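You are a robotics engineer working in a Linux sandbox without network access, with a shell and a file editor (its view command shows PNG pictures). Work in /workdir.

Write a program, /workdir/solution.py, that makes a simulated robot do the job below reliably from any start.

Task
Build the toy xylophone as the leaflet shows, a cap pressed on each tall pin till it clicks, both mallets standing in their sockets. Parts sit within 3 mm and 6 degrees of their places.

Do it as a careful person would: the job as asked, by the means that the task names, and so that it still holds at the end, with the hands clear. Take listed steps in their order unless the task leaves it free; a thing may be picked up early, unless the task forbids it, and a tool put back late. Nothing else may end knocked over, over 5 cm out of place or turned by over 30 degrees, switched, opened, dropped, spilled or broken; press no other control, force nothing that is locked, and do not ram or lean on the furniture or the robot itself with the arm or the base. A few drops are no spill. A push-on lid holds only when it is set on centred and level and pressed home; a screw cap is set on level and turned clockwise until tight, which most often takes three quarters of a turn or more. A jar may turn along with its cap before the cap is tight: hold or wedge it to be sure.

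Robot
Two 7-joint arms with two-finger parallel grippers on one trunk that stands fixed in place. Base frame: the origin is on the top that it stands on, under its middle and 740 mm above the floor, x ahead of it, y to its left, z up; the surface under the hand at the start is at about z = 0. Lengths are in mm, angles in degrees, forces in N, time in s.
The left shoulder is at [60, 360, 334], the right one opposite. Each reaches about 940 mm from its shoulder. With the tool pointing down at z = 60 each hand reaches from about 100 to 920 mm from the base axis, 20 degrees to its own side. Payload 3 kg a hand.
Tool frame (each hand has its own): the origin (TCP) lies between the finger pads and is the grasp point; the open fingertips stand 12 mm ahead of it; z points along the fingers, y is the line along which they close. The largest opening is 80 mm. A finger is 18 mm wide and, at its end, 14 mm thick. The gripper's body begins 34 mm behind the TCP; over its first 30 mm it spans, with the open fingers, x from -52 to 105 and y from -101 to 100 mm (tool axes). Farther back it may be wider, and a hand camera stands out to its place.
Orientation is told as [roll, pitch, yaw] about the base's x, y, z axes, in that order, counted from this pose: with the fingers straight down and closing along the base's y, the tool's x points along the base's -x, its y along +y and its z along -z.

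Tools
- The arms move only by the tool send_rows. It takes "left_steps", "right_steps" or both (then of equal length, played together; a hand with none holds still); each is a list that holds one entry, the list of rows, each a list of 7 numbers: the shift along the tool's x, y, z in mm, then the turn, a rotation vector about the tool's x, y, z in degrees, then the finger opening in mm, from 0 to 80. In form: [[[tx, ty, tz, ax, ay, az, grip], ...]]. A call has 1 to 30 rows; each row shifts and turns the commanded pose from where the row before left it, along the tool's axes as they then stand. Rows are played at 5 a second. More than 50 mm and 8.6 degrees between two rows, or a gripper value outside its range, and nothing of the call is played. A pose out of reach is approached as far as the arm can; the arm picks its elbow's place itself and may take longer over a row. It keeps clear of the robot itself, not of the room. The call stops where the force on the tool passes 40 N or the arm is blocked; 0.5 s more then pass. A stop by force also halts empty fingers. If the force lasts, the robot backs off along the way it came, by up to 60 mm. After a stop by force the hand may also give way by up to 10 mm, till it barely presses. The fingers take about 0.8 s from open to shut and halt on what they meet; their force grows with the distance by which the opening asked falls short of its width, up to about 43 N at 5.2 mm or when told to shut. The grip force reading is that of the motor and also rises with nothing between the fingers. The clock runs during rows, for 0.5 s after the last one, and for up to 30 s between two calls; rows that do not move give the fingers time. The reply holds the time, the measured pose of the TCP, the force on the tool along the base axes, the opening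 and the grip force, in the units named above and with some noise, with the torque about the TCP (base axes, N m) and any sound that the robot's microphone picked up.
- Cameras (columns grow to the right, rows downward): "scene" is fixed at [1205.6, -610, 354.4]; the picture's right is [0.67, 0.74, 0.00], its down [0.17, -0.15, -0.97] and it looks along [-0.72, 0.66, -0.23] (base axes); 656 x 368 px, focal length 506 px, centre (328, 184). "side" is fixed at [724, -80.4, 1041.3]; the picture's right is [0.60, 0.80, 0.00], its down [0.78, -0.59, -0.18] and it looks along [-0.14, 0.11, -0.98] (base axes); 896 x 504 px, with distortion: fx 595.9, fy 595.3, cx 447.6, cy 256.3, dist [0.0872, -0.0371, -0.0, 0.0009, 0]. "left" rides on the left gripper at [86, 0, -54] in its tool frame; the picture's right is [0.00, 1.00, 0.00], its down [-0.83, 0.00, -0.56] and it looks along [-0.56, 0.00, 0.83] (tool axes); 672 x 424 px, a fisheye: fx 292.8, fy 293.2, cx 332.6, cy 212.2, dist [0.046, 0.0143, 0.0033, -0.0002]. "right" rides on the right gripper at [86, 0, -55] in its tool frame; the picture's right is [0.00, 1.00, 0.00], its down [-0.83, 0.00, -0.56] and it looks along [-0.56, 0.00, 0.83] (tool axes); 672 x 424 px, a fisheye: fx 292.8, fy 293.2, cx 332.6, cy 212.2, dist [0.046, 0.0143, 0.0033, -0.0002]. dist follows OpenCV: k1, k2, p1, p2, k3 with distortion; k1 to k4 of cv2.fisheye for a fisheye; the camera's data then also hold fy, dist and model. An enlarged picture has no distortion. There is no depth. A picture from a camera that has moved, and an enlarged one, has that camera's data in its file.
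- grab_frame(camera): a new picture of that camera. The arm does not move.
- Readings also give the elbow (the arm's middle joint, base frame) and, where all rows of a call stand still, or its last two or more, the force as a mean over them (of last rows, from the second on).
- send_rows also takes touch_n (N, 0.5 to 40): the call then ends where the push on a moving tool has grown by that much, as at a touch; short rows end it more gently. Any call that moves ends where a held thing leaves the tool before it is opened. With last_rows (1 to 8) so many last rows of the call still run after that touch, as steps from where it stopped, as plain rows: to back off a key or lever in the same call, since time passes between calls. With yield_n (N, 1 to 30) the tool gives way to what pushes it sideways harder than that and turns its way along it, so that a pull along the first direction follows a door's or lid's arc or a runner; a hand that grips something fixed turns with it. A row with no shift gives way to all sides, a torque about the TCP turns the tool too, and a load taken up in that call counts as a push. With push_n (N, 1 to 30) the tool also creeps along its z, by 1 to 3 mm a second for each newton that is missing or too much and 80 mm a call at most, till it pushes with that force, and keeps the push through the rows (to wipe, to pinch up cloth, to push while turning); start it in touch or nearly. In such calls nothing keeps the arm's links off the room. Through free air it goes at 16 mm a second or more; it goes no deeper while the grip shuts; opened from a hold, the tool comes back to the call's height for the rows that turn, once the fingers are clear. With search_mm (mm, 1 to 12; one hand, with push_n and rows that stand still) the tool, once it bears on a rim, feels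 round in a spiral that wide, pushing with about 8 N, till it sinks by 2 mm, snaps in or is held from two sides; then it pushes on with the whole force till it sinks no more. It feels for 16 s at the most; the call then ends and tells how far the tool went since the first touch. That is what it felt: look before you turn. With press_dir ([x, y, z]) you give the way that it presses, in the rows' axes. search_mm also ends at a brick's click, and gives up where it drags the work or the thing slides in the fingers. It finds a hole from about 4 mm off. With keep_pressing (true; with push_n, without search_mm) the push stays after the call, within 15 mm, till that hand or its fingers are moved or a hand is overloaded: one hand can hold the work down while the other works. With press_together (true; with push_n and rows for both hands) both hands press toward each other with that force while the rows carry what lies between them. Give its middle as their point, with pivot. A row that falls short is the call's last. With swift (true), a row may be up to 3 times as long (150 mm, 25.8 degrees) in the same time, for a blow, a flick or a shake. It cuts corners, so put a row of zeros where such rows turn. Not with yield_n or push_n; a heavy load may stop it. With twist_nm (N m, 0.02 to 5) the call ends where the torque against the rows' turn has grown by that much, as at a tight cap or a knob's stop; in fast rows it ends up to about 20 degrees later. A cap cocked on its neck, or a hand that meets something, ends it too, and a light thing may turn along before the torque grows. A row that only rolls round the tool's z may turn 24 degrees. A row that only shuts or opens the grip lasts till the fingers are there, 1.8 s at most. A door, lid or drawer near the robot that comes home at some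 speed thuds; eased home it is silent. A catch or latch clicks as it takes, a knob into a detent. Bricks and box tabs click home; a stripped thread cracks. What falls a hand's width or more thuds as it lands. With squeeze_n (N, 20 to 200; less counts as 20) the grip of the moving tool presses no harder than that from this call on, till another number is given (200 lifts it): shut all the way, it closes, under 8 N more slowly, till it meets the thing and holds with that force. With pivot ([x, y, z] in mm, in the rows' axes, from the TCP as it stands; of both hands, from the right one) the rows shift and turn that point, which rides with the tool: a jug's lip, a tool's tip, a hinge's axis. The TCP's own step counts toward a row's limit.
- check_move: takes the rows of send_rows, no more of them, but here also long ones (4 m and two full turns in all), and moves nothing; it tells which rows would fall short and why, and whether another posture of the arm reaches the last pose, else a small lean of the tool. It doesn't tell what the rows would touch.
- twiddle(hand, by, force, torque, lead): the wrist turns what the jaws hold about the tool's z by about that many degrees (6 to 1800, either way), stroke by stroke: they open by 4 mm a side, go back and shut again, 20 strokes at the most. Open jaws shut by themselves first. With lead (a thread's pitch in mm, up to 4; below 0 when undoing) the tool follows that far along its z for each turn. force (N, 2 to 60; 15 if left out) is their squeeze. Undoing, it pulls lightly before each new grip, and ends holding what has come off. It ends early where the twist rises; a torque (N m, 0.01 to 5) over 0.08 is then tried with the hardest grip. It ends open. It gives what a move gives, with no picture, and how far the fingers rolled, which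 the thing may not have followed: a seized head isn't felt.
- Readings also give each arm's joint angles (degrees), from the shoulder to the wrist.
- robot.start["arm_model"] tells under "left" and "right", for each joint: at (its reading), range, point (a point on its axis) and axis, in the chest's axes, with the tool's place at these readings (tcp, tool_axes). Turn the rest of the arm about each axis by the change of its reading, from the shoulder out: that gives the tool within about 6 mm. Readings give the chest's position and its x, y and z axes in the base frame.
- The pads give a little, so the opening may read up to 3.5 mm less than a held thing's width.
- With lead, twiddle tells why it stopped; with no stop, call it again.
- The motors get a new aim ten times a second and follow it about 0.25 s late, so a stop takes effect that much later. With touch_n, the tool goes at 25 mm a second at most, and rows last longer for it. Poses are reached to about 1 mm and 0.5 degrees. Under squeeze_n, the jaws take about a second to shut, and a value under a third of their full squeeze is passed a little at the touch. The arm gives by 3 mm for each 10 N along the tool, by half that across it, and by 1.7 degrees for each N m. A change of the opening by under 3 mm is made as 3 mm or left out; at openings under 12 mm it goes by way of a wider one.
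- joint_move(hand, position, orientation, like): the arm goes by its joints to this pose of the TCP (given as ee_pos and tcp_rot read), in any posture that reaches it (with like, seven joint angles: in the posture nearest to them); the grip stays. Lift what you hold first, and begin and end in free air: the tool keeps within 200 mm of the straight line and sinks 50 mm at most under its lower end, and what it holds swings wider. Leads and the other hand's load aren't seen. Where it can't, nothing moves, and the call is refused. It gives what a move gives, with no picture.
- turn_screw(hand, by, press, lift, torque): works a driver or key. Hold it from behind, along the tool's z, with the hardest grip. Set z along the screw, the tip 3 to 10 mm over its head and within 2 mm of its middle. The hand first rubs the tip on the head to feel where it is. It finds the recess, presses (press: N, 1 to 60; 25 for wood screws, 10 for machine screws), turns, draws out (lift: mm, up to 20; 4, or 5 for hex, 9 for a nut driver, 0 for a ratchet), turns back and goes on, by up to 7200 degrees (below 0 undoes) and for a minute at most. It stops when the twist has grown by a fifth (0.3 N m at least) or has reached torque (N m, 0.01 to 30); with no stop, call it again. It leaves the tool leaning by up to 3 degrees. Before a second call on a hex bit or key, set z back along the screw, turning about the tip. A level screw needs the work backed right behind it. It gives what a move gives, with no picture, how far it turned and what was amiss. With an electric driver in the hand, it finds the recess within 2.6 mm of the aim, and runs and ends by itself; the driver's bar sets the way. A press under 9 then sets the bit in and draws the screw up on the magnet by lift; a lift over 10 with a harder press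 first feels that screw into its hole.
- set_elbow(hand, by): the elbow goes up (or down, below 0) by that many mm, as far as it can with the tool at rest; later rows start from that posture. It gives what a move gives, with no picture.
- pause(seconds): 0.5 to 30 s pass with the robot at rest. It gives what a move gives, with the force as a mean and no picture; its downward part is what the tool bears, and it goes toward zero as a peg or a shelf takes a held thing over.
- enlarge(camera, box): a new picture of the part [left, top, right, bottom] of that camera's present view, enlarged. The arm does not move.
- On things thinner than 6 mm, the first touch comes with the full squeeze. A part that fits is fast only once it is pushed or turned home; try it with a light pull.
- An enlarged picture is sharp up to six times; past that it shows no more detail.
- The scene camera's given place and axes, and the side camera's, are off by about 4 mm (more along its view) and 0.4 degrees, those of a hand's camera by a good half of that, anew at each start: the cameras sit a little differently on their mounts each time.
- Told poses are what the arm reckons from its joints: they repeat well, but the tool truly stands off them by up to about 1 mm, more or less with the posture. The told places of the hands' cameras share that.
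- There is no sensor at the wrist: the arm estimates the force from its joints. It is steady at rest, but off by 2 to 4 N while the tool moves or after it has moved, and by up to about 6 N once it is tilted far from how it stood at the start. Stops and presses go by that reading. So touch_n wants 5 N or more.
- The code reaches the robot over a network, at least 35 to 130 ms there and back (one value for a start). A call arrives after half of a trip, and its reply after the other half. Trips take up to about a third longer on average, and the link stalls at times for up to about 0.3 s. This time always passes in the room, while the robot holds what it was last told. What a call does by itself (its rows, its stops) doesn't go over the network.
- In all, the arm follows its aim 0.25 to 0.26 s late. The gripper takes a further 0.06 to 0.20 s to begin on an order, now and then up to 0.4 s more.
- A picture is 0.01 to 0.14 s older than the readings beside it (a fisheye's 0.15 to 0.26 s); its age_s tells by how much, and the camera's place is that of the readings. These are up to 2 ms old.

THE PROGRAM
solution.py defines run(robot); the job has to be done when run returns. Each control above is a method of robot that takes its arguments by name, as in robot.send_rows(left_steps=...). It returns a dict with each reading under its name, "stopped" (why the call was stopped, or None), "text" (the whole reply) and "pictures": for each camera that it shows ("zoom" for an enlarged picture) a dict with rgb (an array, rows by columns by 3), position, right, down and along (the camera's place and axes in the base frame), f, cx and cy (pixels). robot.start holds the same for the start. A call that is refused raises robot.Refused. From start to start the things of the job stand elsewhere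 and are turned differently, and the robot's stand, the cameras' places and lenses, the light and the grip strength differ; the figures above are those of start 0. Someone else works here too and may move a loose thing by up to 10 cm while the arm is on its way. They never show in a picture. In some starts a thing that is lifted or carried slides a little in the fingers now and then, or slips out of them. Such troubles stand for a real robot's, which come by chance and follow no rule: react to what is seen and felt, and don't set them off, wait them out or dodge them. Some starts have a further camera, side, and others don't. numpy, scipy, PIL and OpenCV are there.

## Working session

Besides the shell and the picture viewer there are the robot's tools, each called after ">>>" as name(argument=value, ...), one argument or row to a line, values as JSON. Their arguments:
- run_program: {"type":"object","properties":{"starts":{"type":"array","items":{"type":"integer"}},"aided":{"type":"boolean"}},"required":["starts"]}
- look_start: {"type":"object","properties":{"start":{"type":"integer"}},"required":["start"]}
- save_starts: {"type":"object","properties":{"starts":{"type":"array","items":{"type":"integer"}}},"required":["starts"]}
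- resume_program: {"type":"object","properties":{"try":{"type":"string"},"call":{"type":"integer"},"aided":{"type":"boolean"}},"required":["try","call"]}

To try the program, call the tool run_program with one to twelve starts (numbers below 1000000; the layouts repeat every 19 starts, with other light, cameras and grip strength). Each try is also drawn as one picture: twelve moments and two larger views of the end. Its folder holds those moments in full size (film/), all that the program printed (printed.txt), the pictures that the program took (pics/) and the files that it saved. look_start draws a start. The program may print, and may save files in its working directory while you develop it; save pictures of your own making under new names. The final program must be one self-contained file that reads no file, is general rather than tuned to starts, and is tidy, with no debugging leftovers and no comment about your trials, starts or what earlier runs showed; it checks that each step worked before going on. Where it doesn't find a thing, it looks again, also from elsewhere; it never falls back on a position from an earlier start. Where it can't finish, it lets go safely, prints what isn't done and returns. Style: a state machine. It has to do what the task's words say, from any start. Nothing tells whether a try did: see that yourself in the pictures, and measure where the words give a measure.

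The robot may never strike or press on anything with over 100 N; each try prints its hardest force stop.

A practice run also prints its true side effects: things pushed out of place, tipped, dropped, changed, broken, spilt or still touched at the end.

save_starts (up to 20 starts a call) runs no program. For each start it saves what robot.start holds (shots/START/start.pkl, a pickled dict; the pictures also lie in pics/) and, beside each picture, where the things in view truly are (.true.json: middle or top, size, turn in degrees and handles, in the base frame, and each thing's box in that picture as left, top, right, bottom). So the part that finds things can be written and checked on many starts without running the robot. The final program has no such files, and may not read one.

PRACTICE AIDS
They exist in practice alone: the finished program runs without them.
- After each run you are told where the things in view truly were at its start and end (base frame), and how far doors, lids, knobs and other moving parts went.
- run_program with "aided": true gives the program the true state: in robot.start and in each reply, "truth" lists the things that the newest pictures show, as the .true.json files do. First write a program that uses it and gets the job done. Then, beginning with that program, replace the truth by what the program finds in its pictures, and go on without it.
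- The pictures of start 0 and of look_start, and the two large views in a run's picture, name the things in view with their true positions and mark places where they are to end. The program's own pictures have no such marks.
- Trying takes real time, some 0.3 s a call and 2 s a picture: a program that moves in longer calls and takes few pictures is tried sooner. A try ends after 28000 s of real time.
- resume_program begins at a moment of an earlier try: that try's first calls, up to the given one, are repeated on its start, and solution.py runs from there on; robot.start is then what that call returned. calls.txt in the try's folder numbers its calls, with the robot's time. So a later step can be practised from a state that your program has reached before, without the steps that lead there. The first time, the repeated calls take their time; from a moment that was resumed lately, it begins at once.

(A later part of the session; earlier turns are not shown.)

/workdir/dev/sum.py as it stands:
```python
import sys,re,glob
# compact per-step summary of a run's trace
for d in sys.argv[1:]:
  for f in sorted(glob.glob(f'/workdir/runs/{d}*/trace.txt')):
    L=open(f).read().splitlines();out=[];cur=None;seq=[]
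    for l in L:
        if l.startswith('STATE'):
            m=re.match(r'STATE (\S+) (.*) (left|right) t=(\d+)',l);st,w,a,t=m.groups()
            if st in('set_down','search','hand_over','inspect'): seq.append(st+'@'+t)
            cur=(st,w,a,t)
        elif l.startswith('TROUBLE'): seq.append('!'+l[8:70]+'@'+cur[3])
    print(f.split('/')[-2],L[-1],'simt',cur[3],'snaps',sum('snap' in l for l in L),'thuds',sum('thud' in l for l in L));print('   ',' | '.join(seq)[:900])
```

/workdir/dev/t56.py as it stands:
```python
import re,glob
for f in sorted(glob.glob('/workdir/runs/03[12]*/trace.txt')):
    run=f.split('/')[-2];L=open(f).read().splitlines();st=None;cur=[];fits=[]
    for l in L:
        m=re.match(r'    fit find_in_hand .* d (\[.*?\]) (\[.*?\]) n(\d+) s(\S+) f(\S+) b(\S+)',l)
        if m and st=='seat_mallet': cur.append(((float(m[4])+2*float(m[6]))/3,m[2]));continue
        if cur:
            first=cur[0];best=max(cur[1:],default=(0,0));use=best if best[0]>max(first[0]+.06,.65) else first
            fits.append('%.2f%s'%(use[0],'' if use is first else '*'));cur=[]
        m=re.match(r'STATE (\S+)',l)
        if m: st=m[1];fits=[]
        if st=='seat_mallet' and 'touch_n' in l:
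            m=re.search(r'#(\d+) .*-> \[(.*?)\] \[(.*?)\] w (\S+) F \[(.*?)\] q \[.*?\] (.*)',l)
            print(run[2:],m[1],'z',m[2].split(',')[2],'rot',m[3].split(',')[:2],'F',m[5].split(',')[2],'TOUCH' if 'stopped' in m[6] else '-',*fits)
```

>>> run_program(
  starts=[115,116,117,118,119,120,121,122,123,126,130,132],
)

```text
start 115: the program ran to its end; ended at 1009 s after 829 calls; force stops 0; side effects: none; picture: runs/033_start115/film.png
truly, at the start (base frame, mm): xylophone frame middle [528.0, -210.0, 26.0], turned 98.0 degrees; red xylophone bar middle [450.0, 140.0, 5.0], turned -90.0 degrees; orange xylophone bar middle [450.0, 100.0, 5.0], turned -90.0 degrees; yellow xylophone bar middle [460.0, 60.0, 5.0], turned -90.0 degrees; green xylophone bar middle [460.0, 20.0, 5.0], turned -90.0 degrees; teal xylophone bar middle [648.0, 242.0, 5.0], turned -100.0 degrees; blue xylophone bar middle [605.0, 180.0, 5.0], turned -90.0 degrees; purple xylophone bar middle [605.0, 140.0, 5.0], turned -90.0 degrees; pink xylophone bar middle [585.0, 100.0, 5.0], turned -90.0 degrees; xylophone mallet middle [451.0, 180.0, 10.0], turned -90.0 degrees; xylophone mallet middle [447.0, 245.0, 10.0], turned -89.0 degrees; pin cap middle [668.0, -49.0, 8.0], turned 139.0 degrees; pin cap middle [676.0, 4.0, 8.0], turned 116.0 degrees; pin cap middle [586.0, 27.0, 8.0], turned -52.0 degrees; pin cap middle [565.0, -18.0, 8.0], turned 61.0 degrees; pin cap middle [640.0, 22.0, 8.0], turned -71.0 degrees
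truly, at the end (base frame, mm): xylophone frame middle [527.0, -211.0, 26.0], turned 98.0 degrees; red xylophone bar middle [545.0, -339.0, 35.0], turned -82.0 degrees; orange xylophone bar middle [540.0, -302.0, 35.0], turned -81.0 degrees; yellow xylophone bar middle [535.0, -266.0, 35.0], turned -82.0 degrees; green xylophone bar middle [529.0, -229.0, 35.0], turned -81.0 degrees; teal xylophone bar middle [525.0, -193.0, 35.0], turned 97.0 degrees; blue xylophone bar middle [519.0, -156.0, 35.0], turned -82.0 degrees; purple xylophone bar middle [514.0, -120.0, 35.0], turned -82.0 degrees; pink xylophone bar middle [509.0, -82.0, 35.0], turned -82.0 degrees; xylophone mallet middle [444.0, -136.0, 86.0], turned 23.0 degrees; xylophone mallet middle [438.0, -91.0, 86.0], turned 52.0 degrees; pin cap middle [501.0, -308.0, 49.0], turned 151.0 degrees; pin cap middle [498.0, -271.0, 49.0], turned 94.0 degrees; pin cap middle [494.0, -234.0, 49.0], turned -74.0 degrees; pin cap middle [504.0, -345.0, 49.0], turned 27.0 degrees; pin cap middle [491.0, -197.0, 49.0], turned -78.0 degrees
Trouble: the pink bar stands on a pin

start 116: the program ran to its end; ended at 966 s after 794 calls; force stops 0; side effects: none; picture: runs/033_start116/film.png
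truly, at the start (base frame, mm): xylophone frame middle [533.0, -206.0, 26.0], turned 87.0 degrees; red xylophone bar middle [450.0, 140.0, 5.0], turned -90.0 degrees; orange xylophone bar middle [450.0, 100.0, 5.0], turned -90.0 degrees; yellow xylophone bar middle [460.0, 60.0, 5.0], turned -90.0 degrees; green xylophone bar middle [466.0, 17.0, 5.0], turned -85.0 degrees; teal xylophone bar middle [655.0, 237.0, 5.0], turned -90.0 degrees; blue xylophone bar middle [598.0, 194.0, 5.0], turned -87.0 degrees; purple xylophone bar middle [597.0, 145.0, 5.0], turned -88.0 degrees; pink xylophone bar middle [585.0, 100.0, 5.0], turned -90.0 degrees; xylophone mallet middle [451.0, 180.0, 10.0], turned -90.0 degrees; xylophone mallet middle [444.0, 242.0, 10.0], turned -94.0 degrees; pin cap middle [677.0, 11.0, 8.0], turned 15.0 degrees; pin cap middle [677.0, -49.0, 8.0], turned 105.0 degrees; pin cap middle [589.0, -13.0, 8.0], turned -25.0 degrees; pin cap middle [604.0, 33.0, 8.0], turned 2.0 degrees; pin cap middle [672.0, 61.0, 8.0], turned -100.0 degrees
truly, at the end (base frame, mm): xylophone frame middle [531.0, -207.0, 26.0], turned 87.0 degrees; red xylophone bar middle [524.0, -336.0, 35.0], turned -93.0 degrees; orange xylophone bar middle [525.0, -299.0, 35.0], turned -93.0 degrees; yellow xylophone bar middle [528.0, -262.0, 35.0], turned -94.0 degrees; green xylophone bar middle [530.0, -225.0, 35.0], turned -92.0 degrees; teal xylophone bar middle [532.0, -188.0, 35.0], turned -94.0 degrees; blue xylophone bar middle [534.0, -151.0, 35.0], turned -93.0 degrees; purple xylophone bar middle [537.0, -114.0, 35.0], turned -92.0 degrees; pink xylophone bar middle [538.0, -78.0, 35.0], turned 87.0 degrees; xylophone mallet middle [464.0, -118.0, 86.0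], turned 27.0 degrees; xylophone mallet middle [466.0, -73.0, 86.0], turned 132.0 degrees; pin cap middle [498.0, -186.0, 49.0], turned 16.0 degrees; pin cap middle [487.0, -297.0, 49.0], turned 95.0 degrees; pin cap middle [482.0, -334.0, 49.0], turned -58.0 degrees; pin cap middle [494.0, -223.0, 49.0], turned -15.0 degrees; pin cap middle [506.0, -113.0, 49.0], turned -116.0 degrees

start 117: the program ran to its end; ended at 992 s after 857 calls; force stops 0; side effects: none; picture: runs/033_start117/film.png
truly, at the start (base frame, mm): xylophone frame middle [466.0, -35.0, 26.0], turned -4.0 degrees; red xylophone bar middle [148.0, 134.0, 5.0], turned -45.0 degrees; orange xylophone bar middle [177.0, 106.0, 5.0], turned -45.0 degrees; yellow xylophone bar middle [212.0, 85.0, 5.0], turned -45.0 degrees; green xylophone bar middle [240.0, 57.0, 5.0], turned -45.0 degrees; teal xylophone bar middle [185.0, 318.0, 5.0], turned -53.0 degrees; blue xylophone bar middle [238.0, 295.0, 5.0], turned -44.0 degrees; purple xylophone bar middle [258.0, 244.0, 5.0], turned -45.0 degrees; pink xylophone bar middle [272.0, 202.0, 5.0], turned -45.0 degrees; xylophone mallet middle [121.0, 163.0, 10.0], turned -45.0 degrees; xylophone mallet middle [56.0, 180.0, 10.0], turned -57.0 degrees; pin cap middle [352.0, 242.0, 8.0], turned -49.0 degrees; pin cap middle [329.0, 120.0, 8.0], turned 141.0 degrees; pin cap middle [384.0, 214.0, 8.0], turned -38.0 degrees; pin cap middle [288.0, 146.0, 8.0], turned 125.0 degrees; pin cap middle [355.0, 169.0, 8.0], turned -61.0 degrees
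truly, at the end (base frame, mm): xylophone frame middle [466.0, -35.0, 26.0], turned -4.0 degrees; red xylophone bar middle [336.0, -26.0, 35.0], turned -4.0 degrees; orange xylophone bar middle [373.0, -29.0, 35.0], turned -4.0 degrees; yellow xylophone bar middle [410.0, -31.0, 35.0], turned -4.0 degrees; green xylophone bar middle [447.0, -33.0, 35.0], turned -4.0 degrees; teal xylophone bar middle [484.0, -37.0, 35.0], turned 176.0 degrees; blue xylophone bar middle [521.0, -39.0, 35.0], turned -4.0 degrees; purple xylophone bar middle [557.0, -41.0, 35.0], turned -4.0 degrees; pink xylophone bar middle [594.0, -44.0, 35.0], turned -4.0 degrees; xylophone mallet middle [555.0, 31.0, 86.0], turned 148.0 degrees; xylophone mallet middle [600.0, 27.0, 86.0], turned 130.0 degrees; pin cap middle [560.0, -11.0, 49.0], turned -72.0 degrees; pin cap middle [339.0, 15.0, 49.0], turned 138.0 degrees; pin cap middle [450.0, 2.0, 49.0], turned -53.0 degrees; pin cap middle [376.0, 10.0, 49.0], turned 94.0 degrees; pin cap middle [413.0, 6.0, 49.0], turned -65.0 degrees

start 118: the program ran to its end; ended at 1044 s after 852 calls; force stops 0; side effects: none; picture: runs/033_start118/film.png
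truly, at the start (base frame, mm): xylophone frame middle [514.0, -225.0, 26.0], turned -58.0 degrees; red xylophone bar middle [450.0, 140.0, 5.0], turned -90.0 degrees; orange xylophone bar middle [450.0, 100.0, 5.0], turned -90.0 degrees; yellow xylophone bar middle [460.0, 60.0, 5.0], turned -90.0 degrees; green xylophone bar middle [460.0, 20.0, 5.0], turned -90.0 degrees; teal xylophone bar middle [633.0, 233.0, 5.0], turned -103.0 degrees; blue xylophone bar middle [605.0, 180.0, 5.0], turned -90.0 degrees; purple xylophone bar middle [605.0, 140.0, 5.0], turned -90.0 degrees; pink xylophone bar middle [585.0, 100.0, 5.0], turned -90.0 degrees; xylophone mallet middle [451.0, 180.0, 10.0], turned -90.0 degrees; xylophone mallet middle [438.0, 242.0, 10.0], turned -74.0 degrees; pin cap middle [556.0, -16.0, 8.0], turned 120.0 degrees; pin cap middle [676.0, -13.0, 8.0], turned 82.0 degrees; pin cap middle [607.0, -10.0, 8.0], turned 6.0 degrees; pin cap middle [589.0, 40.0, 8.0], turned -87.0 degrees; pin cap middle [662.0, 101.0, 8.0], turned -93.0 degrees
truly, at the end (base frame, mm): xylophone frame middle [514.0, -225.0, 26.0], turned -58.0 degrees; red xylophone bar middle [445.0, -116.0, 35.0], turned 122.0 degrees; orange xylophone bar middle [465.0, -146.0, 35.0], turned -58.0 degrees; yellow xylophone bar middle [484.0, -178.0, 35.0], turned -58.0 degrees; green xylophone bar middle [504.0, -209.0, 35.0], turned -59.0 degrees; teal xylophone bar middle [523.0, -241.0, 35.0], turned 122.0 degrees; blue xylophone bar middle [542.0, -272.0, 35.0], turned -59.0 degrees; purple xylophone bar middle [562.0, -303.0, 35.0], turned -58.0 degrees; pink xylophone bar middle [582.0, -335.0, 35.0], turned -58.0 degrees; xylophone mallet middle [643.0, -298.0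, 86.0], turned 77.0 degrees; xylophone mallet middle [619.0, -260.0, 86.0], turned 2.0 degrees; pin cap middle [481.0, -93.0, 49.0], turned 126.0 degrees; pin cap middle [552.0, -223.0, 49.0], turned 69.0 degrees; pin cap middle [498.0, -126.0, 49.0], turned 6.0 degrees; pin cap middle [534.0, -191.0, 49.0], turned -95.0 degrees; pin cap middle [588.0, -288.0, 49.0], turned -121.0 degrees
Trouble: the left camera's views of the frame do not agree

start 119: the program ran to its end; ended at 966 s after 785 calls; force stops 0; side effects: none; picture: runs/033_start119/film.png
truly, at the start (base frame, mm): xylophone frame middle [540.0, -90.0, 26.0], turned 90.0 degrees; red xylophone bar middle [450.0, 240.0, 5.0], turned -90.0 degrees; orange xylophone bar middle [450.0, 200.0, 5.0], turned -90.0 degrees; yellow xylophone bar middle [460.0, 160.0, 5.0], turned -90.0 degrees; green xylophone bar middle [469.0, 119.0, 5.0], turned -91.0 degrees; teal xylophone bar middle [615.0, 329.0, 5.0], turned -82.0 degrees; blue xylophone bar middle [605.0, 280.0, 5.0], turned -90.0 degrees; purple xylophone bar middle [605.0, 240.0, 5.0], turned -90.0 degrees; pink xylophone bar middle [585.0, 200.0, 5.0], turned -90.0 degrees; xylophone mallet middle [451.0, 280.0, 10.0], turned -90.0 degrees; xylophone mallet middle [461.0, 341.0, 10.0], turned -85.0 degrees; pin cap middle [665.0, 168.0, 8.0], turned -89.0 degrees; pin cap middle [617.0, 120.0, 8.0], turned 166.0 degrees; pin cap middle [572.0, 118.0, 8.0], turned -65.0 degrees; pin cap middle [664.0, 54.0, 8.0], turned -26.0 degrees; pin cap middle [670.0, 203.0, 8.0], turned -84.0 degrees
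truly, at the end (base frame, mm): xylophone frame middle [538.0, -89.0, 26.0], turned 90.0 degrees; red xylophone bar middle [538.0, -219.0, 35.0], turned -90.0 degrees; orange xylophone bar middle [537.0, -182.0, 35.0], turned -90.0 degrees; yellow xylophone bar middle [538.0, -145.0, 35.0], turned -90.0 degrees; green xylophone bar middle [539.0, -108.0, 35.0], turned -90.0 degrees; teal xylophone bar middle [539.0, -71.0, 35.0], turned -90.0 degrees; blue xylophone bar middle [539.0, -34.0, 35.0], turned -91.0 degrees; purple xylophone bar middle [538.0, 3.0, 35.0], turned -90.0 degrees; pink xylophone bar middle [539.0, 40.0, 35.0], turned -90.0 degrees; xylophone mallet middle [467.0, -4.0, 86.0], turned 45.0 degrees; xylophone mallet middle [467.0, 41.0, 86.0], turned 35.0 degrees; pin cap middle [507.0, -34.0, 49.0], turned -119.0 degrees; pin cap middle [503.0, -108.0, 49.0], turned 112.0 degrees; pin cap middle [505.0, -71.0, 49.0], turned -100.0 degrees; pin cap middle [497.0, -219.0, 49.0], turned -53.0 degrees; pin cap middle [509.0, 3.0, 49.0], turned -102.0 degrees
Trouble: the yellow bar is no longer in the right hand
Trouble: no hand gets at the yellow bar
Trouble: the teal bar does not lie between the fingers as it should

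start 120: the program ran to its end; ended at 1011 s after 823 calls; force stops 0; side effects: none; picture: runs/033_start120/film.png
truly, at the start (base frame, mm): xylophone frame middle [553.0, -129.0, 26.0], turned -59.0 degrees; red xylophone bar middle [450.0, 240.0, 5.0], turned -90.0 degrees; orange xylophone bar middle [450.0, 200.0, 5.0], turned -90.0 degrees; yellow xylophone bar middle [460.0, 160.0, 5.0], turned -90.0 degrees; green xylophone bar middle [460.0, 120.0, 5.0], turned -90.0 degrees; teal xylophone bar middle [603.0, 322.0, 5.0], turned -93.0 degrees; blue xylophone bar middle [602.0, 278.0, 5.0], turned -90.0 degrees; purple xylophone bar middle [605.0, 240.0, 5.0], turned -90.0 degrees; pink xylophone bar middle [585.0, 200.0, 5.0], turned -90.0 degrees; xylophone mallet middle [451.0, 280.0, 10.0], turned -90.0 degrees; xylophone mallet middle [437.0, 342.0, 10.0], turned -81.0 degrees; pin cap middle [637.0, 117.0, 8.0], turned -76.0 degrees; pin cap middle [673.0, 119.0, 8.0], turned -36.0 degrees; pin cap middle [560.0, 78.0, 8.0], turned -158.0 degrees; pin cap middle [625.0, 154.0, 8.0], turned 100.0 degrees; pin cap middle [653.0, 74.0, 8.0], turned 146.0 degrees
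truly, at the end (base frame, mm): xylophone frame middle [551.0, -129.0, 26.0], turned -59.0 degrees; red xylophone bar middle [485.0, -18.0, 35.0], turned -59.0 degrees; orange xylophone bar middle [504.0, -50.0, 35.0], turned -59.0 degrees; yellow xylophone bar middle [523.0, -81.0, 35.0], turned -59.0 degrees; green xylophone bar middle [542.0, -113.0, 35.0], turned -59.0 degrees; teal xylophone bar middle [561.0, -145.0, 35.0], turned 121.0 degrees; blue xylophone bar middle [580.0, -177.0, 35.0], turned 121.0 degrees; purple xylophone bar middle [599.0, -208.0, 35.0], turned 122.0 degrees; pink xylophone bar middle [618.0, -240.0, 35.0], turned -58.0 degrees; xylophone mallet middle [657.0, -165.0, 86.0], turned 16.0 degrees; xylophone mallet middle [680.0, -203.0, 86.0], turned 69.0 degrees; pin cap middle [590.0, -128.0, 49.0], turned -90.0 degrees; pin cap middle [607.0, -160.0, 49.0], turned -82.0 degrees; pin cap middle [520.0, 3.0, 49.0], turned -157.0 degrees; pin cap middle [554.0, -62.0, 49.0], turned 84.0 degrees; pin cap middle [573.0, -95.0, 49.0], turned 132.0 degrees
Trouble: the red bar stands on a pin
Trouble: the orange bar does not lie between the fingers as it should
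Trouble: no hand gets at the yellow bar
Trouble: the mallet is not where it was

start 121: the program ran to its end; ended at 1171 s after 1274 calls; force stops 0; side effects: none; picture: runs/033_start121/film.png
truly, at the start (base frame, mm): xylophone frame middle [457.0, -69.0, 26.0], turned 134.0 degrees; red xylophone bar middle [149.0, 134.0, 5.0], turned -45.0 degrees; orange xylophone bar middle [177.0, 106.0, 5.0], turned -45.0 degrees; yellow xylophone bar middle [212.0, 85.0, 5.0], turned -45.0 degrees; green xylophone bar middle [247.0, 34.0, 5.0], turned -32.0 degrees; teal xylophone bar middle [207.0, 333.0, 5.0], turned -41.0 degrees; blue xylophone bar middle [262.0, 312.0, 5.0], turned -50.0 degrees; purple xylophone bar middle [258.0, 244.0, 5.0], turned -45.0 degrees; pink xylophone bar middle [272.0, 201.0, 5.0], turned -45.0 degrees; xylophone mallet middle [121.0, 163.0, 10.0], turned -45.0 degrees; xylophone mallet middle [68.0, 196.0, 10.0], turned -49.0 degrees; pin cap middle [390.0, 218.0, 8.0], turned 108.0 degrees; pin cap middle [370.0, 129.0, 8.0], turned 167.0 degrees; pin cap middle [335.0, 152.0, 8.0], turned -59.0 degrees; pin cap middle [347.0, 195.0, 8.0], turned -180.0 degrees; pin cap middle [419.0, 143.0, 8.0], turned 146.0 degrees
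truly, at the end (base frame, mm): xylophone frame middle [450.0, -65.0, 26.0], turned 134.0 degrees; red xylophone bar middle [541.0, -157.0, 35.0], turned -45.0 degrees; orange xylophone bar middle [516.0, -131.0, 35.0], turned -46.0 degrees; yellow xylophone bar middle [490.0, -105.0, 35.0], turned -46.0 degrees; green xylophone bar middle [464.0, -78.0, 35.0], turned -46.0 degrees; teal xylophone bar middle [438.0, -52.0, 35.0], turned 134.0 degrees; blue xylophone bar middle [412.0, -25.0, 35.0], turned -46.0 degrees; purple xylophone bar middle [386.0, 1.0, 35.0], turned -46.0 degrees; pink xylophone bar middle [360.0, 28.0, 35.0], turned -46.0 degrees; xylophone mallet middle [340.0, -55.0, 86.0], turned 135.0 degrees; xylophone mallet middle [308.0, -23.0, 86.0], turned 0.0 degrees; pin cap middle [389.0, -48.0, 49.0], turned 94.0 degrees; pin cap middle [511.0, -186.0, 49.0], turned 132.0 degrees; pin cap middle [438.0, -103.0, 49.0], turned -89.0 degrees; pin cap middle [413.0, -75.0, 49.0], turned 156.0 degrees; pin cap middle [487.0, -158.0, 49.0], turned 101.0 degrees
Trouble: the teal bar does not lie between the fingers as it should

start 122: the program ran to its end; ended at 1031 s after 812 calls; force stops 0; side effects: none; picture: runs/033_start122/film.png
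truly, at the start (base frame, mm): xylophone frame middle [499.0, -52.0, 26.0], turned 138.0 degrees; red xylophone bar middle [149.0, 134.0, 5.0], turned -45.0 degrees; orange xylophone bar middle [177.0, 106.0, 5.0], turned -45.0 degrees; yellow xylophone bar middle [214.0, 88.0, 5.0], turned -46.0 degrees; green xylophone bar middle [233.0, 37.0, 5.0], turned -41.0 degrees; teal xylophone bar middle [313.0, 313.0, 5.0], turned 48.0 degrees; blue xylophone bar middle [230.0, 272.0, 5.0], turned -45.0 degrees; purple xylophone bar middle [258.0, 244.0, 5.0], turned -45.0 degrees; pink xylophone bar middle [292.0, 208.0, 5.0], turned -46.0 degrees; xylophone mallet middle [121.0, 163.0, 10.0], turned -45.0 degrees; xylophone mallet middle [69.0, 189.0, 10.0], turned -44.0 degrees; pin cap middle [409.0, 126.0, 8.0], turned 29.0 degrees; pin cap middle [410.0, 188.0, 8.0], turned 137.0 degrees; pin cap middle [339.0, 110.0, 8.0], turned 84.0 degrees; pin cap middle [444.0, 160.0, 8.0], turned -159.0 degrees; pin cap middle [378.0, 210.0, 8.0], turned 145.0 degrees
truly, at the end (base frame, mm): xylophone frame middle [499.0, -53.0, 26.0], turned 138.0 degrees; red xylophone bar middle [596.0, -140.0, 35.0], turned -42.0 degrees; orange xylophone bar middle [568.0, -115.0, 35.0], turned -42.0 degrees; yellow xylophone bar middle [541.0, -90.0, 35.0], turned -42.0 degrees; green xylophone bar middle [513.0, -66.0, 35.0], turned -42.0 degrees; teal xylophone bar middle [486.0, -40.0, 35.0], turned -43.0 degrees; blue xylophone bar middle [458.0, -16.0, 35.0], turned -42.0 degrees; purple xylophone bar middle [431.0, 9.0, 35.0], turned -42.0 degrees; pink xylophone bar middle [403.0, 34.0, 35.0], turned -42.0 degrees; xylophone mallet middle [388.0, -49.0, 86.0], turned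 138.0 degrees; xylophone mallet middle [354.0, -19.0, 86.0], turned 123.0 degrees; pin cap middle [568.0, -170.0, 49.0], turned 7.0 degrees; pin cap middle [489.0, -92.0, 49.0], turned 117.0 degrees; pin cap middle [463.0, -65.0, 49.0], turned 54.0 degrees; pin cap middle [542.0, -144.0, 49.0], turned 146.0 degrees; pin cap middle [410.0, -13.0, 49.0], turned 133.0 degrees
Trouble: the cap does not lie between the fingers as it should

start 123: the program ran to its end; ended at 918 s after 745 calls; force stops 0; side effects: none; picture: runs/033_start123/film.png
truly, at the start (base frame, mm): xylophone frame middle [542.0, -145.0, 26.0], turned -21.0 degrees; red xylophone bar middle [450.0, 240.0, 5.0], turned -90.0 degrees; orange xylophone bar middle [450.0, 200.0, 5.0], turned -90.0 degrees; yellow xylophone bar middle [464.0, 47.0, 5.0], turned -87.0 degrees; green xylophone bar middle [439.0, 137.0, 5.0], turned -100.0 degrees; teal xylophone bar middle [643.0, 336.0, 5.0], turned -95.0 degrees; blue xylophone bar middle [627.0, 284.0, 5.0], turned -95.0 degrees; purple xylophone bar middle [605.0, 240.0, 5.0], turned -90.0 degrees; pink xylophone bar middle [585.0, 200.0, 5.0], turned -90.0 degrees; xylophone mallet middle [451.0, 280.0, 10.0], turned -90.0 degrees; xylophone mallet middle [477.0, 337.0, 10.0], turned -78.0 degrees; pin cap middle [650.0, 159.0, 8.0], turned -80.0 degrees; pin cap middle [590.0, 140.0, 8.0], turned -90.0 degrees; pin cap middle [585.0, 59.0, 8.0], turned -87.0 degrees; pin cap middle [678.0, 199.0, 8.0], turned -101.0 degrees; pin cap middle [615.0, 95.0, 8.0], turned 75.0 degrees
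truly, at the end (base frame, mm): xylophone frame middle [541.0, -144.0, 26.0], turned -21.0 degrees; red xylophone bar middle [421.0, -98.0, 35.0], turned 159.0 degrees; orange xylophone bar middle [455.0, -111.0, 35.0], turned 159.0 degrees; yellow xylophone bar middle [489.0, -124.0, 35.0], turned -21.0 degrees; green xylophone bar middle [524.0, -137.0, 35.0], turned 159.0 degrees; teal xylophone bar middle [559.0, -150.0, 35.0], turned 159.0 degrees; blue xylophone bar middle [593.0, -164.0, 35.0], turned 159.0 degrees; purple xylophone bar middle [628.0, -177.0, 35.0], turned 159.0 degrees; pink xylophone bar middle [662.0, -190.0, 35.0], turned -21.0 degrees; xylophone mallet middle [689.0, -124.0, 86.0], turned 24.0 degrees; xylophone mallet middle [647.0, -108.0, 86.0], turned 24.0 degrees; pin cap middle [673.0, -164.0, 49.0], turned 135.0 degrees; pin cap middle [571.0, -119.0, 49.0], turned -103.0 degrees; pin cap middle [436.0, -59.0, 49.0], turned -103.0 degrees; pin cap middle [605.0, -135.0, 49.0], turned -135.0 degrees; pin cap middle [537.0, -104.0, 49.0], turned 76.0 degrees
Trouble: the green bar does not lie between the fingers as it should

start 126: the program ran to its end; ended at 897 s after 757 calls; force stops 0; side effects: none; picture: runs/033_start126/film.png
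truly, at the start (base frame, mm): xylophone frame middle [537.0, -140.0, 26.0], turned 40.0 degrees; red xylophone bar middle [450.0, 240.0, 5.0], turned -90.0 degrees; orange xylophone bar middle [450.0, 200.0, 5.0], turned -90.0 degrees; yellow xylophone bar middle [460.0, 160.0, 5.0], turned -90.0 degrees; green xylophone bar middle [434.0, 116.0, 5.0], turned -89.0 degrees; teal xylophone bar middle [610.0, 343.0, 5.0], turned -79.0 degrees; blue xylophone bar middle [632.0, 286.0, 5.0], turned -84.0 degrees; purple xylophone bar middle [605.0, 240.0, 5.0], turned -90.0 degrees; pink xylophone bar middle [597.0, 197.0, 5.0], turned -89.0 degrees; xylophone mallet middle [451.0, 280.0, 10.0], turned -90.0 degrees; xylophone mallet middle [417.0, 348.0, 10.0], turned -72.0 degrees; pin cap middle [660.0, 54.0, 8.0], turned 137.0 degrees; pin cap middle [571.0, 121.0, 8.0], turned 104.0 degrees; pin cap middle [583.0, 59.0, 8.0], turned 5.0 degrees; pin cap middle [675.0, 134.0, 8.0], turned 148.0 degrees; pin cap middle [601.0, 155.0, 8.0], turned -80.0 degrees
truly, at the end (base frame, mm): xylophone frame middle [536.0, -140.0, 26.0], turned 40.0 degrees; red xylophone bar middle [437.0, -223.0, 35.0], turned -140.0 degrees; orange xylophone bar middle [466.0, -200.0, 35.0], turned -139.0 degrees; yellow xylophone bar middle [494.0, -177.0, 35.0], turned -140.0 degrees; green xylophone bar middle [522.0, -152.0, 35.0], turned -140.0 degrees; teal xylophone bar middle [550.0, -128.0, 35.0], turned -140.0 degrees; blue xylophone bar middle [578.0, -104.0, 35.0], turned -139.0 degrees; purple xylophone bar middle [606.0, -80.0, 35.0], turned -139.0 degrees; pink xylophone bar middle [635.0, -56.0, 35.0], turned -140.0 degrees; xylophone mallet middle [588.0, -1.0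, 86.0], turned -5.0 degrees; xylophone mallet middle [554.0, -30.0, 86.0], turned 25.0 degrees; pin cap middle [410.0, -192.0, 49.0], turned 103.0 degrees; pin cap middle [470.0, -148.0, 49.0], turned 156.0 degrees; pin cap middle [440.0, -170.0, 49.0], turned -44.0 degrees; pin cap middle [587.0, -57.0, 49.0], turned 123.0 degrees; pin cap middle [558.0, -80.0, 49.0], turned -102.0 degrees
Trouble: the blue bar is no longer in the left hand
Trouble: the mallet is not where it was

start 130: the program ran to its end; ended at 963 s after 790 calls; force stops 0; side effects: none; picture: runs/033_start130/film.png
truly, at the start (base frame, mm): xylophone frame middle [476.0, -55.0, 26.0], turned 133.0 degrees; red xylophone bar middle [149.0, 134.0, 5.0], turned -45.0 degrees; orange xylophone bar middle [177.0, 106.0, 5.0], turned -45.0 degrees; yellow xylophone bar middle [212.0, 85.0, 5.0], turned -45.0 degrees; green xylophone bar middle [249.0, 53.0, 5.0], turned -44.0 degrees; teal xylophone bar middle [216.0, 326.0, 5.0], turned -41.0 degrees; blue xylophone bar middle [230.0, 272.0, 5.0], turned -45.0 degrees; purple xylophone bar middle [258.0, 244.0, 5.0], turned -45.0 degrees; pink xylophone bar middle [272.0, 201.0, 5.0], turned -45.0 degrees; xylophone mallet middle [121.0, 163.0, 10.0], turned -45.0 degrees; xylophone mallet middle [52.0, 157.0, 10.0], turned -48.0 degrees; pin cap middle [325.0, 166.0, 8.0], turned 131.0 degrees; pin cap middle [354.0, 127.0, 8.0], turned -67.0 degrees; pin cap middle [341.0, 261.0, 8.0], turned 116.0 degrees; pin cap middle [370.0, 178.0, 8.0], turned -9.0 degrees; pin cap middle [411.0, 195.0, 8.0], turned 87.0 degrees
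truly, at the end (base frame, mm): xylophone frame middle [475.0, -55.0, 26.0], turned 133.0 degrees; red xylophone bar middle [563.0, -151.0, 35.0], turned -48.0 degrees; orange xylophone bar middle [538.0, -124.0, 35.0], turned -47.0 degrees; yellow xylophone bar middle [513.0, -96.0, 35.0], turned -48.0 degrees; green xylophone bar middle [488.0, -69.0, 35.0], turned -47.0 degrees; teal xylophone bar middle [463.0, -42.0, 35.0], turned -48.0 degrees; blue xylophone bar middle [438.0, -15.0, 35.0], turned -47.0 degrees; purple xylophone bar middle [412.0, 12.0, 35.0], turned -48.0 degrees; pink xylophone bar middle [388.0, 40.0, 35.0], turned -48.0 degrees; xylophone mallet middle [334.0, -8.0, 86.0], turned 139.0 degrees; xylophone mallet middle [365.0, -41.0, 86.0], turned 133.0 degrees; pin cap middle [438.0, -65.0, 49.0], turned 100.0 degrees; pin cap middle [532.0, -179.0, 49.0], turned -99.0 degrees; pin cap middle [366.0, 20.0, 49.0], turned 113.0 degrees; pin cap middle [486.0, -121.0, 49.0], turned -41.0 degrees; pin cap middle [509.0, -150.0, 49.0], turned 22.0 degrees

start 132: the program ran to its end; ended at 1062 s after 1128 calls; force stops 0; side effects: none; picture: runs/033_start132/film.png
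truly, at the start (base frame, mm): xylophone frame middle [512.0, -41.0, 26.0], turned -174.0 degrees; red xylophone bar middle [149.0, 134.0, 5.0], turned -45.0 degrees; orange xylophone bar middle [177.0, 106.0, 5.0], turned -45.0 degrees; yellow xylophone bar middle [212.0, 85.0, 5.0], turned -45.0 degrees; green xylophone bar middle [240.0, 57.0, 5.0], turned -45.0 degrees; teal xylophone bar middle [224.0, 348.0, 5.0], turned -44.0 degrees; blue xylophone bar middle [234.0, 287.0, 5.0], turned -47.0 degrees; purple xylophone bar middle [258.0, 244.0, 5.0], turned -45.0 degrees; pink xylophone bar middle [272.0, 201.0, 5.0], turned -45.0 degrees; xylophone mallet middle [121.0, 163.0, 10.0], turned -45.0 degrees; xylophone mallet middle [106.0, 238.0, 10.0], turned -38.0 degrees; pin cap middle [352.0, 147.0, 8.0], turned 105.0 degrees; pin cap middle [417.0, 186.0, 8.0], turned -114.0 degrees; pin cap middle [386.0, 106.0, 8.0], turned 150.0 degrees; pin cap middle [330.0, 252.0, 8.0], turned -57.0 degrees; pin cap middle [301.0, 153.0, 8.0], turned -178.0 degrees
truly, at the end (base frame, mm): xylophone frame middle [512.0, -41.0, 26.0], turned -174.0 degrees; red xylophone bar middle [641.0, -27.0, 35.0], turned 6.0 degrees; orange xylophone bar middle [604.0, -32.0, 35.0], turned -174.0 degrees; yellow xylophone bar middle [567.0, -35.0, 35.0], turned -174.0 degrees; green xylophone bar middle [530.0, -39.0, 35.0], turned 6.0 degrees; teal xylophone bar middle [493.0, -44.0, 35.0], turned -174.0 degrees; blue xylophone bar middle [457.0, -46.0, 35.0], turned 6.0 degrees; purple xylophone bar middle [421.0, -51.0, 35.0], turned 6.0 degrees; pink xylophone bar middle [383.0, -55.0, 35.0], turned 6.0 degrees; xylophone mallet middle [435.0, -122.0, 86.0], turned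 125.0 degrees; xylophone mallet middle [391.0, -126.0, 86.0], turned 140.0 degrees; pin cap middle [497.0, -77.0, 49.0], turned 76.0 degrees; pin cap middle [534.0, -75.0, 49.0], turned -139.0 degrees; pin cap middle [608.0, -70.0, 49.0], turned 97.0 degrees; pin cap middle [386.0, -84.0, 49.0], turned -81.0 degrees; pin cap middle [460.0, -79.0, 49.0], turned 143.0 degrees
Trouble: the teal bar does not lie between the fingers as it should
```

```bash
cd /workdir; python3 dev/sum.py 033; cd dev; python3 t59.py 033; sed -i 's/03\[12\]/033/' t56.py; python3 t56.py; ls ../runs/033_start119
```

```text
033_start115 END real 1770 cpu 164 done 18 troubles 1 simt 1002 snaps 8 thuds 0
    !the pink bar stands on a pin@403 | set_down@809 | hand_over@892 | hand_over@958 | inspect@998
033_start116 END real 1702 cpu 170 done 18 troubles 0 simt 959 snaps 8 thuds 0
    set_down@783 | hand_over@851 | hand_over@911 | inspect@952
033_start117 END real 1669 cpu 136 done 18 troubles 0 simt 983 snaps 8 thuds 0
    set_down@239 | hand_over@833 | set_down@905 | hand_over@936 | inspect@979
033_start118 END real 1781 cpu 185 done 18 troubles 0 simt 1037 snaps 8 thuds 0
    !the left camera's views of the frame do not agree@24 | set_down@846 | hand_over@939 | hand_over@998 | inspect@1037
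033_start119 END real 1687 cpu 162 done 18 troubles 3 simt 959 snaps 8 thuds 0
    !the yellow bar is no longer in the right hand@148 | !no hand gets at the yellow bar@209 | !the teal bar does not lie between the fingers as it should@326 | search@330 | hand_over@851 | hand_over@918 | inspect@955
033_start120 END real 1757 cpu 175 done 18 troubles 4 simt 1003 snaps 8 thuds 0
    !the red bar stands on a pin@82 | !the orange bar does not lie between the fingers as it should@123 | !no hand gets at the yellow bar@165 | search@167 | set_down@353 | set_down@749 | !the mallet is not where it was@881 | hand_over@896 | hand_over@963 | inspect@1003
033_start121 END real 2036 cpu 168 done 18 troubles 1 simt 1164 snaps 8 thuds 0
    set_down@278 | !the teal bar does not lie between the fingers as it should@306 | hand_over@1001 | set_down@1074 | hand_over@1121 | inspect@1161
033_start122 END real 1734 cpu 164 done 18 troubles 1 simt 1024 snaps 8 thuds 0
    !the cap does not lie between the fingers as it should@571 | hand_over@871 | set_down@939 | hand_over@976 | inspect@1020
033_start123 END real 1594 cpu 137 done 18 troubles 1 simt 911 snaps 8 thuds 0
    !the green bar does not lie between the fingers as it should@190 | set_down@721 | hand_over@804 | hand_over@869 | inspect@905
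033_start126 END real 1624 cpu 164 done 18 troubles 2 simt 890 snaps 8 thuds 0
    !the blue bar is no longer in the left hand@242 | set_down@513 | hand_over@784 | !the mallet is not where it was@836 | hand_over@851 | inspect@888
033_start130 END real 1685 cpu 142 done 18 troubles 0 simt 954 snaps 8 thuds 0
    hand_over@835 | hand_over@908 | inspect@950
033_start132 END real 1855 cpu 137 done 18 troubles 1 simt 1054 snaps 8 thuds 0
    !the teal bar does not lie between the fingers as it should@258 | set_down@293 | hand_over@898 | set_down@970 | hand_over@1002 | inspect@1050
3_start115 #441(0.6,-0.0,7.6)1.00 #444(2.4,0.0,7.7)0.97 SEARCH
3_start115 #670(-4.7,0.5,10.2)0.94* #695(-0.5,0.2,7.8)0.92 #698(0.2,0.3,7.8)0.97
3_start119 #573(5.6,-0.6,5.3)0.85* #576(0.8,-0.6,8.3)1.00
3_start121 #1123(-0.1,-0.1,8.8)0.88 #1126(0.3,-0.5,8.5)1.00* SEARCH
3_start126 #437(1.8,0.3,7.7)0.98* #459(-0.1,0.3,7.2)1.00* #462(-0.3,0.4,7.2)1.00
3_start132 #859(-0.2,-0.0,7.9)0.95 #862(2.6,-0.9,6.5)0.92*
3_start115 764 z  148.1 rot ['0.0', ' 0.7'] F  4.8 - 1.00 0.99
3_start115 815 z  149.6 rot ['-3.9', ' -0.5'] F  4.7 - 1.00 0.98* 0.98
3_start116 733 z  148.4 rot ['-0.7', ' -0.2'] F  5.0 - 1.00 0.99
3_start116 780 z  146.8 rot ['-0.1', ' 0.9'] F  4.7 - 0.95 0.99
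3_start117 755 z  146.7 rot ['-0.2', ' -0.9'] F  5.6 - 0.98 0.98
3_start117 843 z  147.6 rot ['0.4', ' -0.7'] F  4.4 - 1.00 0.99
3_start118 793 z  148.0 rot ['-0.2', ' 0.2'] F  3.6 - 0.98 0.98
3_start118 842 z  147.5 rot ['0.1', ' 0.2'] F  5.8 - 1.00 0.99
3_start119 722 z  147.9 rot ['0.2', ' 0.7'] F  4.3 - 0.96 0.99
3_start119 772 z  147.6 rot ['0.2', ' 0.1'] F  5.3 - 1.00 0.97
3_start120 762 z  145.7 rot ['3.1', ' 0.3'] F  6.0 - 1.00 1.00* 0.99
3_start120 813 z  147.7 rot ['0.5', ' 0.0'] F  5.1 - 1.00 0.99
3_start121 1183 z  147.5 rot ['0.4', ' 0.6'] F  5.4 - 0.98 0.90
3_start121 1261 z  149.5 rot ['0.4', ' -0.2'] F  2.9 TOUCH 0.98 0.91
3_start122 725 z  147.0 rot ['0.2', ' 0.7'] F  5.0 - 1.00 0.97
3_start122 799 z  147.7 rot ['-0.8', ' 0.8'] F  2.7 - 0.99 0.93
3_start123 681 z  147.2 rot ['0.8', ' 0.6'] F  3.3 - 0.98 1.00
3_start123 729 z  145.9 rot ['0.2', ' 0.6'] F  1.6 - 0.96 0.98
3_start126 693 z  147.1 rot ['0.4', ' 0.0'] F  4.2 - 0.94 0.98
3_start126 744 z  146.5 rot ['-0.1', ' -0.3'] F  2.3 - 0.84 0.86
3_start130 723 z  148.0 rot ['0.2', ' 0.6'] F  3.9 - 1.00 0.87
3_start130 776 z  147.7 rot ['-0.4', ' -0.1'] F  2.7 - 1.00 0.94
3_start132 1028 z  148.1 rot ['1.1', ' 0.6'] F  0.4 TOUCH 1.00 1.00
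3_start132 1115 z  147.7 rot ['1.0', ' 0.6'] F  3.8 - 0.98 0.99
calls.txt
film
film.png
pics
printed.txt
solution.py
trace.txt
```

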